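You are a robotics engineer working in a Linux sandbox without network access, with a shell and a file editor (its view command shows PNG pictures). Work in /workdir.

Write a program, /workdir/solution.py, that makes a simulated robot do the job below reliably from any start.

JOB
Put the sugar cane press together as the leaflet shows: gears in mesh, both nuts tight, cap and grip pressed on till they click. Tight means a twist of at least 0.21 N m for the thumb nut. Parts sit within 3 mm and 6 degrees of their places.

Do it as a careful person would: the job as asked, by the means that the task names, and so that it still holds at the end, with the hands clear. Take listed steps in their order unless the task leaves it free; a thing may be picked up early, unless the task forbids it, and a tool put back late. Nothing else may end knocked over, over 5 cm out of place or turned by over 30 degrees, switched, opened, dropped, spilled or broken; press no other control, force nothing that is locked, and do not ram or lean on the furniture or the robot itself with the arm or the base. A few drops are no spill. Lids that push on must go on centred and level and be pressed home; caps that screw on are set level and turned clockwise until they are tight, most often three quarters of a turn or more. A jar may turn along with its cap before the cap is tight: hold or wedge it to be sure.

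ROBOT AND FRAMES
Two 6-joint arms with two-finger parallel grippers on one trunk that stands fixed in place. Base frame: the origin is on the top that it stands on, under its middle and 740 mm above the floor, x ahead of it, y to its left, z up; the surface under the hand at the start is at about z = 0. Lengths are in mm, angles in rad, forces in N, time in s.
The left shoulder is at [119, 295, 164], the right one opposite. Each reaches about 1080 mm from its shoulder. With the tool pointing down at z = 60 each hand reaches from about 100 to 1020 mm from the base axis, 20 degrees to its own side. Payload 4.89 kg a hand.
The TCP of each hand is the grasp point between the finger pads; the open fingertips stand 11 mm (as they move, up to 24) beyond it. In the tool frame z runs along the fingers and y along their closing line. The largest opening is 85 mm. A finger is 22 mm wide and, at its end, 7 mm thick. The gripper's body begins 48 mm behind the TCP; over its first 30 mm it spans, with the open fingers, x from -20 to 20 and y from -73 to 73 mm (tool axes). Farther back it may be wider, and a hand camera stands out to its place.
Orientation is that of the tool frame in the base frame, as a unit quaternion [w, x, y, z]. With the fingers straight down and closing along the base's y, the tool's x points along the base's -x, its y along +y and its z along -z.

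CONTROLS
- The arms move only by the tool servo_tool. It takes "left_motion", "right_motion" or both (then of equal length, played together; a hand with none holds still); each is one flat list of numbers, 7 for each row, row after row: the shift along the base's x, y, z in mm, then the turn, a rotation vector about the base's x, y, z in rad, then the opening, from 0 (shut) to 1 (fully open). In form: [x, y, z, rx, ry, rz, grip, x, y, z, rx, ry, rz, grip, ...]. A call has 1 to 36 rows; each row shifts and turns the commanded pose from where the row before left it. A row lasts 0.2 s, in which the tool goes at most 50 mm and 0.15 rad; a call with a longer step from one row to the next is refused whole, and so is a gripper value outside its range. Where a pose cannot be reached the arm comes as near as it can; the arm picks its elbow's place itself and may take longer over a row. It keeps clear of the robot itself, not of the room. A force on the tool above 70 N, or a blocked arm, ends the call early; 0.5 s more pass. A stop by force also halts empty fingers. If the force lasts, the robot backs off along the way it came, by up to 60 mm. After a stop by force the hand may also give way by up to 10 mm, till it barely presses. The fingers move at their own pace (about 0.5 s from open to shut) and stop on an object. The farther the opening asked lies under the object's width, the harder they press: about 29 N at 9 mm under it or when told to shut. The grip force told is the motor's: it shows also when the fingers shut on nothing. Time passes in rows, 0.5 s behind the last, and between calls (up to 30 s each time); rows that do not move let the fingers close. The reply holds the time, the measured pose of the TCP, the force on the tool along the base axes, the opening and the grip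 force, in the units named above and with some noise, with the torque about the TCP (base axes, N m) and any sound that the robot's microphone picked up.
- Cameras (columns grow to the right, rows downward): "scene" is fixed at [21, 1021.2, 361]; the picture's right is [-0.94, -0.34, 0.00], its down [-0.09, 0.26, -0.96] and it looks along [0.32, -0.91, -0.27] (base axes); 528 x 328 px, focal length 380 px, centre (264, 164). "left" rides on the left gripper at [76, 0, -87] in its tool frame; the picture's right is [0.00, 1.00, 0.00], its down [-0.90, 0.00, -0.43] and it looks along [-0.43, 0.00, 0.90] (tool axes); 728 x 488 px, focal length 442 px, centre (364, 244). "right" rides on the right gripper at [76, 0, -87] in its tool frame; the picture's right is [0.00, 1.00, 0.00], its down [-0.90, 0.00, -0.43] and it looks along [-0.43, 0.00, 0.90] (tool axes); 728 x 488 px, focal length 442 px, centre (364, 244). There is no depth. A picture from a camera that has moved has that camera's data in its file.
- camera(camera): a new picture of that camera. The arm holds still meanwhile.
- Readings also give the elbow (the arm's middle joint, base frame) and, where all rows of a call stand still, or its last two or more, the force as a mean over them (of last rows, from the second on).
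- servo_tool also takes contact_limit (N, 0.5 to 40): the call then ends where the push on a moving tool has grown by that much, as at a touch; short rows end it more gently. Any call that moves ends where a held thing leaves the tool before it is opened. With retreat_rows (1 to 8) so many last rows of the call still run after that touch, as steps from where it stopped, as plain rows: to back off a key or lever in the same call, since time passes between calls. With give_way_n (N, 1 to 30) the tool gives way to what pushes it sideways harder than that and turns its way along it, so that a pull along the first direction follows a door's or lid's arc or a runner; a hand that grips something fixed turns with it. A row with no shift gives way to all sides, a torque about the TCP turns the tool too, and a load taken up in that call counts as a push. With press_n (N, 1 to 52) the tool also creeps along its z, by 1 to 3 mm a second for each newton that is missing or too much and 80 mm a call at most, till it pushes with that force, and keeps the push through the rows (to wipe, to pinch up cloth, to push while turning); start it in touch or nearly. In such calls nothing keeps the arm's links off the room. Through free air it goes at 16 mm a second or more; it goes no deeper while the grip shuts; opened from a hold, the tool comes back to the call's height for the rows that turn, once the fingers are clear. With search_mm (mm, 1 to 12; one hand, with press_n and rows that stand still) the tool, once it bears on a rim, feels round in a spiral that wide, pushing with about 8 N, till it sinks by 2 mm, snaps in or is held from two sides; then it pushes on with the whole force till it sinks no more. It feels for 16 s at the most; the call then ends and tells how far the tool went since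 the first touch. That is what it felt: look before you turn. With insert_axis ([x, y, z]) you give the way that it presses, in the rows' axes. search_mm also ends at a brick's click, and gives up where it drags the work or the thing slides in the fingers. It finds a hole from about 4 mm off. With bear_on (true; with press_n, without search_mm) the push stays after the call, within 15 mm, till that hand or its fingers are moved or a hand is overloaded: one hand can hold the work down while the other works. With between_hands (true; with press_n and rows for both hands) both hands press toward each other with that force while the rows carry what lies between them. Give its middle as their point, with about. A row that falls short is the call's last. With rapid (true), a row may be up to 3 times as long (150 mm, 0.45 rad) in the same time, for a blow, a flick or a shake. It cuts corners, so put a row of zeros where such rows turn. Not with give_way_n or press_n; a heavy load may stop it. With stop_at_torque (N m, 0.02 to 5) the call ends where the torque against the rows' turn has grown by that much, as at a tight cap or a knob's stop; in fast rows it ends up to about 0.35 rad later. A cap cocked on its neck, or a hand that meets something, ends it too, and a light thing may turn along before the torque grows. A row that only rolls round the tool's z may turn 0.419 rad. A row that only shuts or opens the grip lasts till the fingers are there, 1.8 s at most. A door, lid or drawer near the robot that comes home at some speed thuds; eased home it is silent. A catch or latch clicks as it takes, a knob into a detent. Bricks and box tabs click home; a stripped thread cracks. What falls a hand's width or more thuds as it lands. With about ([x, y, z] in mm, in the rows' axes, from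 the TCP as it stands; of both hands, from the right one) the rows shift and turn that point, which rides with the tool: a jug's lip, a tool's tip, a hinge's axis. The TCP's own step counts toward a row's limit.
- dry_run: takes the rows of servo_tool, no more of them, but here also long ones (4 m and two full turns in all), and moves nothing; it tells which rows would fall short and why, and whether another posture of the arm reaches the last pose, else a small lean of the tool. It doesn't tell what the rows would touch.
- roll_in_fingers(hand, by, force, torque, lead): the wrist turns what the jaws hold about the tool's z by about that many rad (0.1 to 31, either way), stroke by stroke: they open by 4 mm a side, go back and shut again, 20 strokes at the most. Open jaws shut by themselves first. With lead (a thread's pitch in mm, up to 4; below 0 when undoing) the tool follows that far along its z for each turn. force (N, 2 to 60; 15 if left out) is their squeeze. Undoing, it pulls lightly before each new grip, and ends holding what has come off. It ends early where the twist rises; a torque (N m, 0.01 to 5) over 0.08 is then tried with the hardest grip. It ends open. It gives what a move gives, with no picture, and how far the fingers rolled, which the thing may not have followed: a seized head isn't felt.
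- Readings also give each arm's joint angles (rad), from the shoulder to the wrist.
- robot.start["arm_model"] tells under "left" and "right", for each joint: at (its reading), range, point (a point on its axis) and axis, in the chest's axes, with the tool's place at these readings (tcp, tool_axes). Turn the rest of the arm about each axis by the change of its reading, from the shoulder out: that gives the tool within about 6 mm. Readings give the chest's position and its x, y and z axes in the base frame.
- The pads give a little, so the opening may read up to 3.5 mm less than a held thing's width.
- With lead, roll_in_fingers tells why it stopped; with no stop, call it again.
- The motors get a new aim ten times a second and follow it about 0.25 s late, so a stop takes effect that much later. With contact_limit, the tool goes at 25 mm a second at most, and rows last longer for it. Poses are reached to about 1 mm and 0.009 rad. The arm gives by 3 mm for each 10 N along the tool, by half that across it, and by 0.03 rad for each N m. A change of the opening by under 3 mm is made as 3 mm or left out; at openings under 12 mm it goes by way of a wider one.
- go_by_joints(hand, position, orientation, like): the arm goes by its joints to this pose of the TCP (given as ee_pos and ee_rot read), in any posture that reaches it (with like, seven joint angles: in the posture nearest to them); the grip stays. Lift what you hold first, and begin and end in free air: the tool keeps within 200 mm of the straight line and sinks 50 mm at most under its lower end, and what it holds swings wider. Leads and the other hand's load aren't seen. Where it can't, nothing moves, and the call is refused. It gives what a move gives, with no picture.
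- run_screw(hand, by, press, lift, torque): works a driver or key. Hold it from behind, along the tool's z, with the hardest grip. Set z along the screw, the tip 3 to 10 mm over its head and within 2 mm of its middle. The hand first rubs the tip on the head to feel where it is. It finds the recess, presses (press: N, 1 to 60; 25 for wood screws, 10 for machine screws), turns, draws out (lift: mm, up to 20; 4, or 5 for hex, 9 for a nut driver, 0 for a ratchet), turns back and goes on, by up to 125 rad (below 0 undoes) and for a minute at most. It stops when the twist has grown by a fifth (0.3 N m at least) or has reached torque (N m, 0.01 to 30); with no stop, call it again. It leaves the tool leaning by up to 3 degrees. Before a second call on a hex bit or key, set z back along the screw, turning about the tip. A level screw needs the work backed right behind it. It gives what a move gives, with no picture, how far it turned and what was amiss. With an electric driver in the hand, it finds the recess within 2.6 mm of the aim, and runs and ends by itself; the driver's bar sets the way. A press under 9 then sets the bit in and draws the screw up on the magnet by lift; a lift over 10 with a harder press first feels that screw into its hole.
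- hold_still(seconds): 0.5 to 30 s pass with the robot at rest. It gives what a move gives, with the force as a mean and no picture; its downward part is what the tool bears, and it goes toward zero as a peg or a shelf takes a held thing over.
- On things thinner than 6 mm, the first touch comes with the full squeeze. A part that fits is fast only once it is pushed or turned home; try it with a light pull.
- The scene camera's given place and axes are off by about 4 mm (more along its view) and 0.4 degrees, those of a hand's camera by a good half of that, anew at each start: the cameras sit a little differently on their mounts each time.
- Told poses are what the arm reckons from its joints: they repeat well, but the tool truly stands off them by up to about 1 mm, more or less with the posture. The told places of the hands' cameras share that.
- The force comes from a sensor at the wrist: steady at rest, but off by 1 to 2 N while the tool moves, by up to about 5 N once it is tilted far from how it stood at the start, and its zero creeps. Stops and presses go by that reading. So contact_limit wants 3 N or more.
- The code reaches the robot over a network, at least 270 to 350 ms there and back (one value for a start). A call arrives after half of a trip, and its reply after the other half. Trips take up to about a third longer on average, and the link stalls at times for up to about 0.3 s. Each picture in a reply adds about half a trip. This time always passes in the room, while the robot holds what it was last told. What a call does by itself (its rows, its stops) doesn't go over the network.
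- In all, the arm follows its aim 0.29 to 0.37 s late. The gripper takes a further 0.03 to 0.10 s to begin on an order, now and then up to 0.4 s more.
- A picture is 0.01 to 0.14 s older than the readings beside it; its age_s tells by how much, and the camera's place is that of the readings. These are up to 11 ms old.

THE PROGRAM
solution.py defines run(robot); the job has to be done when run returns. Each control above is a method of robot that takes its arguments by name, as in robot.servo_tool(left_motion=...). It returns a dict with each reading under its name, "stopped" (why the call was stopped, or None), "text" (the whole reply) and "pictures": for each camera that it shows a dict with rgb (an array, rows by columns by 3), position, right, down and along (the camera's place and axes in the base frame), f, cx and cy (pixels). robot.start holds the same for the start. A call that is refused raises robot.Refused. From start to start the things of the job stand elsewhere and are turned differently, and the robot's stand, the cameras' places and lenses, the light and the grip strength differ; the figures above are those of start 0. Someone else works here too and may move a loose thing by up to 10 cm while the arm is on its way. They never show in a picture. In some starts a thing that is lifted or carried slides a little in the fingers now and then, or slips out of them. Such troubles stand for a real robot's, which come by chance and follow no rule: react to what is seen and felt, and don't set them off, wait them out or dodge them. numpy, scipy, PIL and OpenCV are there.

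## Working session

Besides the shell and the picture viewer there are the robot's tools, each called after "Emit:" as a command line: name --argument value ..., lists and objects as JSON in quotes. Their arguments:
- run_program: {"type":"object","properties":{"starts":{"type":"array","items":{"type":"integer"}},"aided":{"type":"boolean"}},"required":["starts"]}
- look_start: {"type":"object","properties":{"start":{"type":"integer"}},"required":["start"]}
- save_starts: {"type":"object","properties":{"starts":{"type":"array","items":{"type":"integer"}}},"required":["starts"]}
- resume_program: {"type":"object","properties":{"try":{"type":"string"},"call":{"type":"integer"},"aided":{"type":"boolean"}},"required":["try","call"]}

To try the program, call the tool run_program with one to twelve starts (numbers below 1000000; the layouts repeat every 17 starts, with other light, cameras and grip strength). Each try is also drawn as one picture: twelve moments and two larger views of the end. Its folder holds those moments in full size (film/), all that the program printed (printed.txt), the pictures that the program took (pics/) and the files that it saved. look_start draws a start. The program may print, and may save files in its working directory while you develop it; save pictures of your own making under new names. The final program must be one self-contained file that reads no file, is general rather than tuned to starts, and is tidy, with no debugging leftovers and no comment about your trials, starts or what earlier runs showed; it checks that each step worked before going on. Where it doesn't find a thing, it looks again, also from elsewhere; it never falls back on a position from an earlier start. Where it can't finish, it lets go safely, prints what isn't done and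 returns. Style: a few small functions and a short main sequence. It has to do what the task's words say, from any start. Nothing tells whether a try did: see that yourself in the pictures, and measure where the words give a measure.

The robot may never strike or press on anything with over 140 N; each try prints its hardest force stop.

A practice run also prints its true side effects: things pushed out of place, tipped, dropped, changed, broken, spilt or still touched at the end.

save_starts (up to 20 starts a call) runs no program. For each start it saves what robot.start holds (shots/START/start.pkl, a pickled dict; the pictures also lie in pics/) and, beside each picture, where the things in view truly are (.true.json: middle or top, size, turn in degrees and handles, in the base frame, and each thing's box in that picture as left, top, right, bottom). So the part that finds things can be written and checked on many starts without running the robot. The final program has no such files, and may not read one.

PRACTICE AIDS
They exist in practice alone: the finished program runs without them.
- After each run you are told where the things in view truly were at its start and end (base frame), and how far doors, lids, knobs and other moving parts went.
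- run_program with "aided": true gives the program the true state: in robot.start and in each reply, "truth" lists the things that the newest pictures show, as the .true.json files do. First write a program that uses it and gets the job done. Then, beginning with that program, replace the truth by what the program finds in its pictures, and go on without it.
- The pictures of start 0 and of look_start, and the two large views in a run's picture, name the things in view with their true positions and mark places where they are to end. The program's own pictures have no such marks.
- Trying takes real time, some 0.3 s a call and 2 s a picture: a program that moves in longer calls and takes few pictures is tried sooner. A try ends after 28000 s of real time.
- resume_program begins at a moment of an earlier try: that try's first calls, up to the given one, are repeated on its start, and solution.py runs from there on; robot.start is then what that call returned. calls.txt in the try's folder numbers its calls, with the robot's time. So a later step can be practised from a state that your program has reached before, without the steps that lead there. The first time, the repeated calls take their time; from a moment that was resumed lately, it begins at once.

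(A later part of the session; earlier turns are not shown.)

```bash
cd /workdir; ls; wc -l src/*.py dev/*.py
```

```text
dev
pics
runs
shots
solution.py
src
start0
   179 src/a_geometry.py
   140 src/b_parts.py
   348 src/c_vision.py
   194 src/d_arms.py
   154 src/e_bench.py
   228 src/f_handling.py
   213 src/g_steps.py
    33 src/h_main.py
    10 dev/build.py
    41 dev/c1.py
    13 dev/collect.py
     9 dev/d1.py
    13 dev/data.py
     8 dev/draw.py
     4 dev/ed.py
    40 dev/explib.py
    14 dev/f1.py
    22 dev/f2.py
    13 dev/f3.py
    31 dev/f4.py
    26 dev/h1.py
    12 dev/h2.py
    14 dev/h3.py
    28 dev/k1.py
    16 dev/k2.py
    10 dev/l1.py
    27 dev/layouts.py
    18 dev/lg.py
    12 dev/m1.py
    40 dev/m2.py
    18 dev/main1.py
    38 dev/main2.py
    76 dev/measure.py
    11 dev/offline.py
    14 dev/s1.py
    22 dev/s2.py
    33 dev/s3.py
    17 dev/s4.py
   103 dev/spy.py
    49 dev/survey_prog.py
    30 dev/t.py
    17 dev/t2.py
    34 dev/t3.py
     7 dev/t4.py
    23 dev/t5.py
    49 dev/tools.py
  2451 total
```

```bash
cd /workdir; cat src/a_geometry.py src/b_parts.py
```

```text
"""Assemble the sugar cane press in the order of its leaflet.

Lengths are in mm and angles in rad; a pose is a 4 x 4 matrix in the robot's base frame.
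"""
import copy
import itertools
from collections import deque
from dataclasses import dataclass
from functools import cached_property, lru_cache

import cv2
import numpy as np
from scipy.optimize import least_squares
from scipy.spatial import cKDTree
from scipy.spatial.transform import Rotation

X, Y, Z = np.eye(3)
PI = np.pi


class Trouble(Exception):
    """Something did not work and may be tried again; place is where to look first."""

    def __init__(self, message, place=None):
        super().__init__(message)
        self.place = place


# ---------------------------------------------------------------- geometry

def unit(v):
    return v / np.linalg.norm(v, axis=-1, keepdims=True)


def pose(position=(0, 0, 0), turn=(0, 0, 0)):
    T = np.eye(4)
    T[:3, :3] = turn if np.ndim(turn) == 2 else Rotation.from_rotvec(turn).as_matrix()
    T[:3, 3] = position
    return T


def at(x=0.0, y=0.0, z=0.0, yaw=0.0):
    return pose((x, y, z), yaw * Z)


def inverse(T):
    return pose(-T[:3, 3] @ T[:3, :3], T[:3, :3].T)


def apply(T, points):
    return np.asarray(points, float) @ T[:3, :3].T + T[:3, 3]


def yaw_of(T, axis=0):
    return np.arctan2(T[1, axis], T[0, axis])


def wrap(angle, period=2 * PI):
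    return (angle + period / 2) % period - period / 2


def turn_between(A, B):
    return Rotation.from_matrix(B[:3, :3] @ A[:3, :3].T).as_rotvec()


def gap(A, B):
    return np.linalg.norm(A[:3, 3] - B[:3, 3])


def tilt_between(A, B):
    return np.arccos(np.clip(A[:3, 2] @ B[:3, 2], -1, 1))


def corners_of(x0, x1, y0, y1, z0, z1):
    return np.array([(x, y, z) for x in (x0, x1) for y in (y0, y1) for z in (z0, z1)])


def polar(radius, angle):
    return np.c_[radius * np.cos(angle), radius * np.sin(angle)]


def circle(r, x=0.0, y=0.0):
    return polar(r, np.linspace(0, 2 * PI, 16 + 4 * int(r), endpoint=False)) + (x, y)


def hexagon(across_flats):
    return polar(across_flats / np.sqrt(3), PI / 6 + np.arange(6) * PI / 3)


def box(x0, x1, y0, y1):
    return np.array([(x0, y0), (x1, y0), (x1, y1), (x0, y1)], float)


class Prism:
    """A counter-clockwise outline drawn out from z0 to z1; a bore if it is hollow."""

    def __init__(self, corners, z0, z1, hollow=False):
        self.corners, self.z0, self.z1, self.hollow = corners, z0, z1, hollow
        sides = np.roll(corners, -1, 0) - corners
        counts = np.ceil(np.linalg.norm(sides, axis=1) / 2).astype(int)
        self.normals = unit(sides)[:, ::-1] * (1, -1)
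        self.rim = np.vstack([a + np.outer(np.arange(n) + 0.5, d / n) for a, d, n in zip(corners, sides, counts)])
        self.along = np.repeat(unit(sides), counts, axis=0)
        self.outward = self.along[:, ::-1] * ((-1, 1) if hollow else (1, -1))

    def outline_from(self, eye):
        """Points on its upright edges that are sharp or that bound it as seen from eye."""
        facing = ((eye[:2] - self.corners) * self.normals).sum(1) > 0
        sharp = (self.normals * np.roll(self.normals, 1, 0)).sum(1) < 0.55
        corners = [] if self.hollow else self.corners[(facing != np.roll(facing, 1)) | (facing & sharp)]
        return np.array([(*c, z) for c in corners for z in np.arange(self.z0 + 1, self.z1 - 0.5, 2.0)]).reshape(-1, 3)


def bore(corners, z0, z1):
    return Prism(corners, z0, z1, hollow=True)


def raised(flat, z):
    return np.c_[flat, np.full(len(flat), float(z))]


class Shape:
    """The solid model of a kind of part, standing on z = 0 as it does in the press."""

    def __init__(self, colour, period, *prisms):
        self.colour, self.period, self.prisms = colour, period, prisms
        solid = np.vstack([raised(p.corners, z) for p in prisms if not p.hollow for z in (p.z0, p.z1)])
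        self.low, self.high = solid.min(0), solid.max(0)
        self.middle = (self.low + self.high) / 2
        self.grain = max(0.15, (self.high - self.low).max() / 2000)
        self.levels = np.unique([(p.z0, p.z1) for p in prisms])
        self.layers = np.zeros((len(self.levels), *np.int32((self.high - self.low)[1::-1] / self.grain + 2)), np.uint8)
        for p in prisms:
            for k in np.flatnonzero((self.levels >= p.z0) & (self.levels < p.z1)):
                cv2.fillPoly(self.layers[k], [np.int32((p.corners - self.low[:2]) / self.grain + 0.5)], int(not p.hollow))

    def holds(self, points):
        solid = ((points > self.low) & (points < self.high)).all(-1)
        x, y = np.int32((points[solid, :2] - self.low[:2]) / self.grain + 0.5).T
        solid[solid] = self.layers[np.searchsorted(self.levels, points[solid, 2]) - 1, y, x]
        return solid

    @cached_property
    def rims(self):
        """Points and directions of its sharp level edges."""
        found = []
        for p in self.prisms:
            for z, up in ((p.z0, -0.35), (p.z1, 0.35)):
                inside, above, beside = (self.holds(raised(p.rim + side * p.outward, z + rise))
                                         for side, rise in ((-0.35, -up), (-0.35, up), (0.35, -up)))
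                found.append(np.c_[raised(p.rim, z), raised(p.along, 0)][inside & ~above & ~beside])
        return np.hsplit(np.vstack(found), 2)

    @cached_property
    def skin(self):
        """Points spread over its walls and tops."""
        grid = np.mgrid[self.low[0]:self.high[0]:6, self.low[1]:self.high[1]:6].reshape(2, -1).T
        tops = [raised(grid, z)[self.holds(raised(grid, z - 0.1)) & ~self.holds(raised(grid, z + 0.1))] for z in self.levels]
        walls = [raised(p.rim[::2], z) for p in self.prisms if not p.hollow
                 for z in np.linspace(p.z0, p.z1, 2 + int(p.z1 - p.z0) // 6)]
        return np.vstack(tops + walls)

    def hides(self, points, eye):
        """Which of the points it hides from eye, all in its own frame."""
        rays = unit(eye - points) + 1e-9
        ends = np.sort([(self.low - points) / rays, (self.high - points) / rays], axis=0)
        near, far = np.maximum(ends[0].max(1), 0.8), ends[1].min(1)
        hidden = far > near
        steps = near[hidden, None] + (far - near)[hidden, None] * np.linspace(0.02, 1, 40) ** 2
        hidden[hidden] = self.holds(points[hidden, None] + steps[..., None] * rays[hidden, None]).any(1)
        return hidden

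    def edges_from(self, eye):
        """Points and directions of the edges that can be seen from eye."""
        upright = np.vstack([p.outline_from(eye) for p in self.prisms])
        points, along = np.vstack([self.rims[0], upright]), np.vstack([self.rims[1], np.tile(Z, (len(upright), 1))])
        aside = unit(np.cross(along, eye - points))
        seen = ~self.hides(points + 0.35 * aside, eye) | ~self.hides(points - 0.35 * aside, eye)
        return points[seen], along[seen]


# ---------------------------------------------------------------- the parts

AXES = (-48.0, 0.0, 48.0)       # roller axes along the base
RODS = (-118.0, 118.0)          # tie rods along the base
THROW = 105.0                   # from the crank's hub to its pin


def gear_outline():
    radii, flanks = np.array([19, 23.3, 27.3, 27.3, 23.3, 19]), np.array([-2.9, -2.4, -1, 1, 2.4, 2.9])
    return polar(np.tile(radii, 12), (np.arange(12)[:, None] * PI / 6 + flanks / radii).ravel())


def crank_outline():
    return np.vstack([polar(15, np.linspace(1.54, 2 * PI - 1.54, 20)),
                      polar(12, np.linspace(-1.54, 1.54, 16)) + (THROW, 0)])


def pad_outline(half, tip):
    """A finger's pad along the tool's z and x, with the fingers wide open."""
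    quarter = polar(4, np.linspace(0, PI / 2, 5)) + (tip - 4, half - 4)
    return np.vstack([(-27, -half), quarter[::-1] * (1, -1), quarter, (-27, half)])


def roller(hex_top, *stub):
    return Shape("grey", PI / 3, Prism(circle(7), 0, 12), Prism(circle(22.8), 12, 83), Prism(circle(21.6), 83, 84),
                 Prism(circle(7), 84, 100), Prism(hexagon(10.4), 100, hex_top - 2),
                 Prism(hexagon(8.3), hex_top - 2, hex_top), *stub)


SHAPES = {
    "pads": Shape("black", 0, Prism(pad_outline(11.2, 10.1), -48.9, -43.8), Prism(pad_outline(10.8, 10.6), -43.8, -42.5),
                  Prism(pad_outline(10.8, 10.6), 42.5, 43.8), Prism(pad_outline(11.2, 10.1), 43.8, 48.9)),
    "post": Shape("black", 0, Prism(circle(77), 0, 60), Prism(circle(62), 60, 228)),
    "leaflet": Shape("paper", 2 * PI, Prism(box(5, 195, -212, 212), 0, 20), Prism(box(70, 195, -212, 212), 20, 140),
                     Prism(box(190, 500, -900, 900), 0, 300)),
    "base": Shape("red", PI, Prism(box(-138.5, 138.5, -35.5, 35.5), 0, 29.7),
                  *[p for x in AXES for p in (Prism(circle(11.5, x), 29, 44.7), bore(circle(7.5, x), 30, 45))],
                  *[Prism(circle(4, x), 29, 144.5) for x in RODS]),
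    "holder": Shape("wood", PI, Prism(box(-110, 110, -32, 32), 0, 20), *[bore(circle(7.6, x), 2, 20) for x in (-75, 0, 75)]),
    "rack": Shape("wood", 2 * PI, Prism(box(-110, 110, -28, 28), 0, 8),
                  *[Prism(box(x - 4.5, x + 4.5, -21, 21), 8, 17) for x in (-85, -35)]),
    "pan": Shape("grey", 2 * PI, Prism(box(-88, 88, -29.2, 29.2), 0, 14.5), Prism(box(-13, 13, -62, -27), 0, 11.5),
                 bore(box(-85.5, 85.5, -26.7, 26.7), 2, 15), bore(box(-10.5, 10.5, -63, -26), 2, 15),
                 *[bore(circle(12.8, x), 0, 2) for x in AXES]),
    "side roller": roller(116),
    "drive roller": roller(125, Prism(circle(4), 125, 133), Prism(circle(3.2), 133, 134)),
    "spacer": Shape("grey", 0, Prism(circle(10), 0, 89), bore(circle(5.6), 0, 89)),
    "plate": Shape("red", PI, Prism(box(-135, 135, -25, 25), 0, 10),
                   *[bore(circle(10.8, x), 0, 10) for x in AXES], *[bore(circle(4.6, x), 0, 10) for x in RODS]),
    "bushing": Shape("brass", 0, Prism(circle(10.1), 0, 10), Prism(circle(14.5), 10, 14), bore(circle(7.7), 0, 14)),
    "washer": Shape("grey", 0, Prism(circle(12), 0, 2), bore(circle(4.7), 0, 2)),
    "nut": Shape("black", 0, Prism(circle(7), 0, 4), Prism(circle(13.8), 3.5, 13), Prism(circle(13.1), 13, 14),
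                 bore(circle(4.3), 0, 14)),
    "gear": Shape("grey", PI / 3, Prism(gear_outline(), 0, 14), bore(hexagon(11.3), 0, 14)),
    "crank": Shape("red", 2 * PI, Prism(crank_outline(), 0, 10), Prism(circle(5, THROW), 10, 39.5),
                   bore(hexagon(11.5), 0, 10)),
    "cap": Shape("black", 0, Prism(circle(10.3), 0, 13), Prism(circle(7.5), 13, 16), bore(circle(4.3), 0, 10)),
    "grip": Shape("wood", 0, Prism(circle(12.5), 0, 59), Prism(circle(9.5), 59, 62), bore(circle(5.4), 0, 31)),
}
# What the arms keep clear of at the back: the leaflet's slanting page and the wall behind it.
SHAPES["leaflet"].skin = np.vstack([np.mgrid[-212:213:8, 0:270:8].reshape(2, -1).T @ [Y, Z + X / 2],
                                    np.mgrid[215:216, -900:900:20, 0:700:20].reshape(3, -1).T])

# How the parts may lie about, as turns from the way they stand in the press.
STANDING, LYING, UPSIDE_DOWN = 0 * Y, PI / 2 * Y, PI * Y
RESTS = {**dict.fromkeys(SHAPES, (STANDING,)),
         **dict.fromkeys(("side roller", "drive roller", "spacer"), (STANDING, LYING)),
         **dict.fromkeys(("nut", "cap", "grip"), (STANDING, LYING, UPSIDE_DOWN)),
         "bushing": (STANDING, 1.16 * Y, UPSIDE_DOWN),
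         "crank": (STANDING, PI / 2 * X, -PI / 2 * X, 3.4 * Y),
         "pan": (STANDING, UPSIDE_DOWN)}


def resting(kind, turn=STANDING, height=0.0):
    """The pose in which a part rests at this height, with its middle over the origin."""
    shape, T = SHAPES[kind], pose(turn=turn)
    return pose((*-apply(T, shape.middle)[:2], height - apply(T, shape.skin)[:, 2].min())) @ T


@dataclass(eq=False)
class Thing:
    kind: str
    pose: np.ndarray

    @property
    def shape(self):
        return SHAPES[self.kind]

    @property
    def middle(self):
        return apply(self.pose, self.shape.middle)

    @property
    def skin(self):
        return apply(self.pose, self.shape.skin)

    @property
    def bottom(self):
        return self.skin[:, 2].min()

    @property
    def upright(self):
        return self.pose[2, 2] > 0.98

    @property
    def lying(self):
        return abs(self.pose[2, 2]) < 0.7

    def turned_over(self):
        """The same part in the same place, end for end."""
        heart = self.skin.mean(0)
        T = pose(heart, PI * (Z if self.lying else self.pose[:3, 1])) @ pose(-heart) @ self.pose
        return Thing(self.kind, at(z=self.bottom - Thing(self.kind, T).bottom) @ T)


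@lru_cache(maxsize=None)
def hand_boxes(opening):
    """The hand as rows of x0, x1, y0, y1, z0, z1 in the tool frame: fingers first, then what is behind them."""
    h, tip = opening / 2, tip_reach(opening)
    finger = [(-11, 11, h, h + 7.5, tip - 6, tip), (-11.5, 11.5, h, h + 14, tip - 42, tip - 6),
              (-19, 19, h, min(h + 38, 74), -49, tip - 42)]
    mirrored = [(x0, x1, -y1, -y0, z0, z1) for x0, x1, y0, y1, z0, z1 in finger]
    return np.array(finger + mirrored + [(-19, 19, -74, 74, -100, -49), (-57, 0, -19, 19, -122, -82),
                                         (0, 101, -15, 15, -128, -82)])


@lru_cache(maxsize=None)
def finger_shape(opening):
    return Shape("black", 0, *[Prism(box(*b[:4]), *b[4:]) for b in hand_boxes(opening)[:6]])


def tip_reach(opening):
    """How far the fingertips stand beyond the TCP."""
    return np.sqrt(57.05 ** 2 - (opening / 2 - 5) ** 2) - 32.5


def lowest_tip(tool, opening):
    return min(apply(tool, corners_of(*b))[:, 2].min() for b in hand_boxes(round(opening))[[0, 3]])
```

```bash
cd /workdir; cat src/c_vision.py
```

```text
# ---------------------------------------------------------------- seeing

FINGERTIPS = np.array([0.0, 33.0, 112.0])       # as a hand's camera sees them
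LEAN_ODDS = 0.85                                # a leaning fit has to be this much clearer than a level one


def ramp(value, zero, one):
    return np.clip((value - zero) / (one - zero), 0, 1)


class View:
    """One picture of a hand's camera."""

    def __init__(self, picture, hand):
        self.hand, self.opening = hand, round(hand.opening)
        self.focal, self.centre = picture["f"], np.array([picture["cx"], picture["cy"]]) - 0.5
        axes = np.column_stack([picture[axis] for axis in ("right", "down", "along")])
        self.told = pose(picture["position"], Rotation.from_matrix(axes).as_matrix())
        self.image = cv2.GaussianBlur(picture["rgb"].astype(np.float32), (0, 0), 0.8)
        self.size = np.array(self.image.shape[1::-1])

    @property
    def camera(self):
        return self.told @ self.hand.correction

    @property
    def tool(self):
        return self.told @ inverse(self.hand.mount)

    def project(self, points, camera=None):
        seen = apply(inverse(self.camera if camera is None else camera), points)
        return self.centre + self.focal * seen[..., :2] / np.maximum(seen[..., 2:], 1)

    def shows(self, pixels, margin=4):
        return ((pixels > margin) & (pixels < self.size - margin)).all(-1)

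    @cached_property
    def colours(self):
        """How surely each pixel has each of the parts' colours, judged against the blue of the table."""
        red, green, blue = np.moveaxis(np.log(self.image + 8), 2, 0)
        table = blue - red > np.percentile(blue - red, 75)
        a, b, light = (v - np.median(v[table]) for v in (red - green, blue - green, green))
        grey = np.maximum(ramp(a - b, 0.14, 0.26), ramp(light, 0.35, 0.5)) * ramp(a - b, 0.85, 0.55)
        maps = {"red": ramp(a + b, 0.25, 0.55), "wood": ramp(a - b, 0.6, 0.9) * ramp(abs(a + b + 0.03), 0.4, 0.2),
                "brass": ramp(b, -0.15, -0.35) * ramp(a + b, 0.0, -0.15), "grey": grey,
                "black": grey * ramp(light, 0.1, -0.25), "paper": grey * ramp(light, -0.3, 0.0)}
        return {name: np.uint8(255 * sure) for name, sure in maps.items()}

    @cached_property
    def open_ground(self):
        """Where the fingers don't cover the picture."""
        mask = np.full(self.image.shape[:2], 255, np.uint8)
        for b in hand_boxes(self.opening)[:6]:
            cv2.fillConvexPoly(mask, cv2.convexHull(np.int32(self.project(apply(self.tool, corners_of(*b))))), 0)
        return cv2.erode(mask, np.ones((25, 25), np.uint8))

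    @cached_property
    def edge_maps(self):
        """How clearly an edge runs through each pixel, for eight directions of its normal."""
        smooth = cv2.GaussianBlur(np.log(self.image + 30), (0, 0), 0.7)
        du, dv = (cv2.Sobel(smooth, cv2.CV_32F, *d, scale=1 / 8) for d in ((1, 0), (0, 1)))
        slopes = [np.linalg.norm(np.float32(c) * du + np.float32(s) * dv, axis=2)
                  for c, s in polar(1, np.arange(8) * PI / 8)]
        excess = [np.maximum(slopes[k] - slopes[k - 4] - 0.004, 0) for k in range(8)]
        return np.array([np.uint8(255 * e / (e + 0.035)) for e in excess])

    def cells(self, pixels):
        return tuple(np.moveaxis(np.clip(np.rint(pixels).astype(int), 0, self.size - 1), -1, 0)[::-1])

    def brightness(self, points):
        return np.log(self.image[self.cells(self.project(points))].mean())

    def support(self, pixels, normals):
        direction = np.rint(np.arctan2(normals[:, 1], normals[:, 0]) * 8 / PI).astype(int) % 8
        return self.edge_maps[(direction, *self.cells(pixels))] / 255

    def nearest_edges(self, pixels, normals, reach):
        """The edge found along each normal within reach, and a weight for it."""
        offsets = np.arange(-reach - 1, reach + 1.1, 0.5)
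        line = np.float32(pixels[:, None] + offsets[:, None] * normals[:, None])
        profile = cv2.remap(self.image, line[..., 0], line[..., 1], cv2.INTER_CUBIC, borderMode=cv2.BORDER_REPLICATE)
        slope = np.linalg.norm(profile[:, 2:] - profile[:, :-2], axis=2) / (profile.mean((1, 2))[:, None] + 30)
        before, here, after = slope[:, :-2], slope[:, 1:-1], slope[:, 2:]
        peaks = ((here >= after) & (here > before)) * here * np.exp(-0.5 * (offsets[2:-2] / reach) ** 2)
        best = np.arange(len(pixels)), peaks.argmax(1)
        fine = 0.25 * (before - after)[best] / np.minimum((before - 2 * here + after)[best], -1e-6)
        found = offsets[2:-2][best[1]] + np.clip(fine, -0.5, 0.5)
        return pixels + found[:, None] * normals, ramp(peaks[best], 0.015, 0.12)

    def edges_of(self, thing, others=()):
        """The edge points of a thing that this view should show, in its frame, and their normals in the picture."""
        eye = self.camera[:3, 3]
        local, along = thing.shape.edges_from(apply(inverse(thing.pose), eye))
        points = apply(thing.pose, local)
        seen = self.shows(self.project(points))
        fingers = [] if thing.kind == "pads" else [(finger_shape(self.opening), self.tool)]
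        for shape, T in fingers + [(t.shape, t.pose) for t in others]:
            seen[seen] = ~shape.hides(apply(inverse(T), points[seen]), apply(inverse(T), eye))
        run = self.project(apply(thing.pose, local + 0.1 * along)) - self.project(points)
        return local[seen], unit(run[seen] + 1e-9)[:, ::-1] * (1, -1)


def neighbours(thing, others):
    return [t for t in others if t is not thing
            and np.linalg.norm(t.middle - thing.middle) < 90 + np.linalg.norm(t.shape.middle - t.shape.low)]


def evidence(thing, views, others=()):
    """For every edge point of the thing in these views, how clearly the edge is there."""
    sights = [(view, *view.edges_of(thing, others)) for view in views]
    return np.concatenate([[0]] + [view.support(view.project(apply(thing.pose, p)), n) for view, p, n in sights])


def clearness(thing, views, others=()):
    support = evidence(thing, views, others)
    return support.sum() / (len(support) + 15)


def sweep(thing, views, frame, shift, turn, others=()):
    """The pose with the clearest edges among shifts in the frame's xy plane and turns about its z."""
    step = 1.5 * min(np.linalg.norm(v.camera[:3, 3] - thing.middle) / v.focal for v in views)
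    line = np.linspace(-shift, shift, 2 * int(shift / step) + 1) * (shift >= step)
    shifts = np.array(np.meshgrid(line, line)).reshape(2, -1).T @ frame[:3, :2].T
    arm = np.linalg.norm(apply(inverse(frame), thing.skin)[:, :2], axis=1).max()
    count = min(int(turn * arm / step / 1.5), 8)
    best = -np.inf, thing.pose
    for angle in np.linspace(-turn, turn, 2 * count + 1) * (count > 0):
        turned = Thing(thing.kind, frame @ at(yaw=angle) @ inverse(frame) @ thing.pose)
        total, number = np.zeros(len(shifts)), 1
        for view in views:
            points, normals = view.edges_of(turned, others)
            some = slice(None, None, 1 + len(points) // 300)
            pixels = view.project(apply(turned.pose, points[some]) + shifts[:, None])
            total, number = total + view.support(pixels, normals[some]).sum(1), number + len(points[some])
        best = max(best, (total.max() / number, pose(shifts[total.argmax()]) @ turned.pose), key=lambda b: b[0])
    return best[1]


def align(thing, views, frame, doubt, others=(), reaches=(3, 2, 1.5)):
    """Pull a thing's edges onto those of the pictures.

    doubt tells how far it may shift along and turn about the frame's axes; six more numbers free the camera too.
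    Returns the thing's pose and the camera's change.
    """
    doubt = np.r_[doubt, np.zeros(12 - len(doubt))]
    free, back = doubt > 0, inverse(frame) @ thing.pose

    def poses(scaled):
        change = np.zeros(12)
        change[free] = scaled * doubt[free]
        return frame @ pose(change[:3], change[3:6]) @ back, pose(FINGERTIPS + change[6:9], change[9:]) @ pose(-FINGERTIPS)

    def misfit(scaled):
        T, camera = poses(scaled)
        return np.concatenate([0.5 * scaled] + [w * ((v.project(apply(T, p), v.camera @ camera) - found) * n).sum(1)
                                                for v, p, n, found, w in matches])

    scaled = np.zeros(free.sum())
    for reach in reaches:
        T, camera = poses(scaled)
        sights = [(view, *view.edges_of(Thing(thing.kind, T), others)) for view in views]
        matches = [(v, p, n, *v.nearest_edges(v.project(apply(T, p), v.camera @ camera), n, reach))
                   for v, p, n in sights if len(p)]
        scaled = least_squares(misfit, scaled, loss="soft_l1", f_scale=reach / 6, max_nfev=12).x
    return poses(scaled)


def locate(thing, views, others=(), shift=0.0, turn=0.0, rise=0.0):
    """Fit a thing that rests on something level. Returns it at its better pose, and how clearly it is there."""
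    others = neighbours(thing, others)
    turn = turn if thing.shape.period or thing.lying else 0.0
    found = Thing(thing.kind, sweep(thing, views, pose(thing.middle), shift, turn, others))
    found.pose = align(found, views, pose(found.middle), (3, 3, rise, 0, 0, 0.1 * (turn > 0)), others)[0]
    return found, clearness(found, views, others)


def locate_freely(thing, views, others=()):
    """Fit a thing that may lean any way."""
    found, others, keyed = Thing(thing.kind, thing.pose), neighbours(thing, others), thing.shape.period > 2
    for (shift, turn), axis in itertools.product(((6, 0.4), (3, 0.2), (2, 0.1)), (1, 2, 0)):
        frame = pose(found.middle, np.roll(found.pose[:3, :3], axis, axis=1))
        found.pose = sweep(found, views, frame, shift, turn * (keyed or axis > 0), others)
    found.pose = align(found, views, frame, (2, 2, 2, 0.05, 0.05, 0.05 * keyed), others)[0]
    return found, clearness(found, views, others)


def camera_offset(views):
    """How a camera sits off its told place, by where the open fingers are in its pictures."""
    view = copy.copy(views[0])
    view.image = np.median([v.image for v in views], axis=0)
    view.__dict__.pop("edge_maps", None)
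    frame, pads = view.camera @ pose(FINGERTIPS), view.tool @ pose(turn=np.column_stack([Z, X, Y]))
    guesses = [Thing("pads", sweep(Thing("pads", pose(depth * frame[:3, 2]) @ pads), [view], frame, 8, 0))
               for depth in range(-10, 11, 2)]
    seen = align(max(guesses, key=lambda guess: clearness(guess, [view])), [view], frame, (3, 3, 3, 0, 0, 0.01))[0]
    return inverse(view.told) @ pads @ inverse(seen) @ view.camera


def best_views(views, point, count=4):
    """The views that show a point from nearest."""
    def shown(view):
        pixel = view.project(point)
        return view.shows(pixel, 30) and view.open_ground[view.cells(pixel)]

    return sorted(filter(shown, views), key=lambda v: np.linalg.norm(v.camera[:3, 3] - point))[:count]


CELL, CORNER, CELLS = 2.0, np.array([-80.0, -760.0]), (470, 780)


def overhead(views, colour, height):
    """A map of the table, in rows along x and columns along y, of where the views agree on a colour at this height."""
    total, weights = 0.0, 1e-6
    for view in views:
        lens = np.array([[view.focal, 0, view.centre[0]], [0, view.focal, view.centre[1]], [0, 0, 1]])
        cells = np.array([[0, CELL, CORNER[0]], [CELL, 0, CORNER[1]], [0, 0, height], [0, 0, 1]])
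        sure, seen = (cv2.warpPerspective(image, lens @ inverse(view.camera)[:3] @ cells, CELLS[::-1],
                                          flags=cv2.INTER_LINEAR | cv2.WARP_INVERSE_MAP)
                      for image in (view.colours[colour], view.open_ground))
        x, y, z = (*(c + CELL * k for c, k in zip(CORNER, np.ogrid[:CELLS[0], :CELLS[1]])), height)
        ex, ey, ez = view.camera[:3, 3]
        weight = np.float32((1 + ((x - ex) ** 2 + (y - ey) ** 2) / (z - ez) ** 2) ** -2) * seen
        total, weights = total + weight * sure, weights + weight
    return total / weights / 255


def footprint(kind, rest):
    """The height of a resting part's widest cut, and that cut less its surroundings as a filter."""
    shape = SHAPES[kind]
    skin = apply(rest, shape.skin)
    half = int(np.linalg.norm(skin[:, :2], axis=1).max() / CELL * 1.1) + 6
    grid = (np.indices((2 * half + 1,) * 2).reshape(2, -1).T - half) * CELL
    heights = np.arange(skin[:, 2].max() - 0.7, skin[:, 2].min(), -1.0)
    cuts = np.array([shape.holds(apply(inverse(rest), np.c_[grid, np.full(len(grid), z)])) for z in heights])
    widest = np.argmax(cuts.sum(1) >= 0.93 * cuts.sum(1).max())
    cut = np.float32(cuts[widest].reshape(2 * half + 1, -1))
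    ring = cv2.dilate(cut, cv2.getStructuringElement(cv2.MORPH_ELLIPSE, (7 + half // 12 * 2,) * 2)) - cut
    return heights[widest], cut / cut.sum() - ring / ring.sum()


def match(chart, mask, yaws):
    """Poses at which a turned filter fits a map, with their scores, the best first."""
    scores, turns = np.zeros_like(chart), np.zeros_like(chart)
    for yaw in yaws:
        spin = cv2.getRotationMatrix2D((len(mask) // 2,) * 2, np.degrees(yaw), 1)
        score = cv2.filter2D(chart, -1, cv2.warpAffine(mask, spin, mask.shape))
        turns[score > scores], scores = yaw, np.maximum(score, scores)
    peaks = map(tuple, np.argwhere((scores > 0.2) & (scores == cv2.dilate(scores, np.ones((11, 11))))))
    return [(at(*(CORNER + CELL * np.array(p)), 0, turns[p]), scores[p]) for p in sorted(peaks, key=lambda p: -scores[p])]


def blobs(kind, rest, views):
    """Likely places of a part at rest like this, with how well its colour fills them: a list for each way round."""
    height, mask = footprint(kind, rest)
    chart = overhead([view for view in views if view.camera[2, 3] > height + 80], SHAPES[kind].colour, height)
    period = SHAPES[kind].period if abs(rest[2, 2]) > 0.9 else 2 * PI
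    yaws = np.arange(0, PI, min(12 / len(mask), 0.3)) if period >= PI else np.zeros(1)
    return [[(Thing(kind, T @ rest), filled) for T, filled in match(chart, mask, half + yaws)]
            for half in (0, PI)[:1 + (period > PI)]]


def find_leaflet(views):
    """The leaflet, by the bright lower edge of its page."""
    mask = np.zeros((221, 221), np.float32)
    mask[106:110, 5:216], mask[111:115, 5:216] = -1 / 844, 1 / 844
    places = match(overhead(views, "paper", 0), mask, np.arange(-0.12, 0.13, 0.015))
    if not places:
        raise Trouble("the leaflet was not found")
    return Thing("leaflet", places[0][0])


def overlaps(thing, others):
    """Whether a thing would stand inside one of the others."""
    def inside(a, b):
        points = a.skin + 2 * unit((a.middle - a.skin) * (1, 1, 0) + 1e-9)
        higher, lower = (b.shape.holds(apply(inverse(b.pose), points + dz * Z)) for dz in (2, -2))
        return (higher & lower).mean() > 0.04

    return any(inside(thing, other) or inside(other, thing) or np.linalg.norm(thing.middle - other.middle) < 6
               for other in neighbours(thing, others))


def supported(thing, others):
    """Whether a thing rests on the table or on one of the others."""
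    touched = (cKDTree(other.skin).query(thing.skin)[0].min() < 10 for other in neighbours(thing, others))
    return -4 < thing.bottom and (thing.bottom < 4 or any(touched))


def find(kind, views, known, count=1, heights=(0,), hints=(), leaning=False):
    """The count clearest parts of a kind that are none of the known things, resting at these heights or near a hint."""
    def possible(thing):
        return best_views(views, thing.middle) and supported(thing, known) and not overlaps(thing, known)

    def rating(fit):
        return fit[1] * max([0.4] + [filled for guess, filled in guesses if np.linalg.norm(guess.middle - fit[0].middle) < 25])

    guesses = [(hint, 0.0) for hint in hints if possible(hint)]
    for turn, height in itertools.product(RESTS[kind], heights):
        for places in blobs(kind, resting(kind, turn, height), views):
            guesses += itertools.islice((place for place in places if possible(place[0])), count + (1 if leaning and height else 3))
    fits = [locate(guess, best_views(views, guess.middle), known, 5, turn_doubt(guess), 1.5 * leaning) for guess, _ in guesses]
    for thing, _ in sorted(fits, key=rating, reverse=True)[:(count + 3) * leaning]:
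        thing, clear = locate_freely(thing, best_views(views, thing.middle), known)
        fits.append((thing, LEAN_ODDS * clear))
    found = []
    for fit in sorted(fits, key=rating, reverse=True):
        if rating(fit) > 0.14 and len(found) < count and possible(fit[0]) and not overlaps(fit[0], found) \
                and all(np.hypot(*(fit[0].middle - other.middle)[:2]) > 15 for other in found):
            found.append(fit[0])
    return found


def turn_doubt(thing):
    return PI / 12 if thing.kind == "gear" else 0.15 if thing.lying or thing.shape.period > 2 else 0.0


def pick_out_drive(rollers, views, known, surely):
    """Name the roller with the longest shaft the drive roller, if that is surely among them or clearly longer."""
    def longer(roller):
        near, others = best_views(views, roller.middle, 5), neighbours(roller, known)
        drive, side = (evidence(Thing(kind, roller.pose), near, others) - 0.3 for kind in ("drive roller", "side roller"))
        return drive.sum() - side.sum()

    if rollers and (surely or max(map(longer, rollers)) > 0):
        max(rollers, key=longer).kind = "drive roller"


def darker_end_first(grip, views):
    """A lying grip, turned so that it begins at the darker end, which has the hole."""
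    top = grip.shape.high[0] * Z
    halves = [apply(grip.pose, np.outer(31 + side * np.arange(4, 17, 2), Z)) + top for side in (-1, 1)]
    first, second = (sum(view.brightness(half) for view in views) for half in halves)
    return grip if first < second else grip.turned_over()


def examine(part, views, others):
    """How a part turns out to lie when seen from near by, and how clearly it is there."""
    hexagon_up = "roller" in part.kind and part.upright
    guesses = [part, part.turned_over()][:1 + (len(RESTS[part.kind]) > 2 or "roller" in part.kind and part.lying)]
    fits = [locate(guess, views, others, shift=4, turn=PI / 6 if hexagon_up else 0.08, rise=1) for guess in guesses]
    seen, clear = max(fits, key=lambda fit: fit[1])
    if clear < 0.5 or not seen.upright:
        leaning, clearer = locate_freely(seen, views, others)
        if LEAN_ODDS * clearer > clear:
            seen, clear = leaning, clearer
    return darker_end_first(seen, views) if seen.kind == "grip" and seen.lying else seen, clear
```

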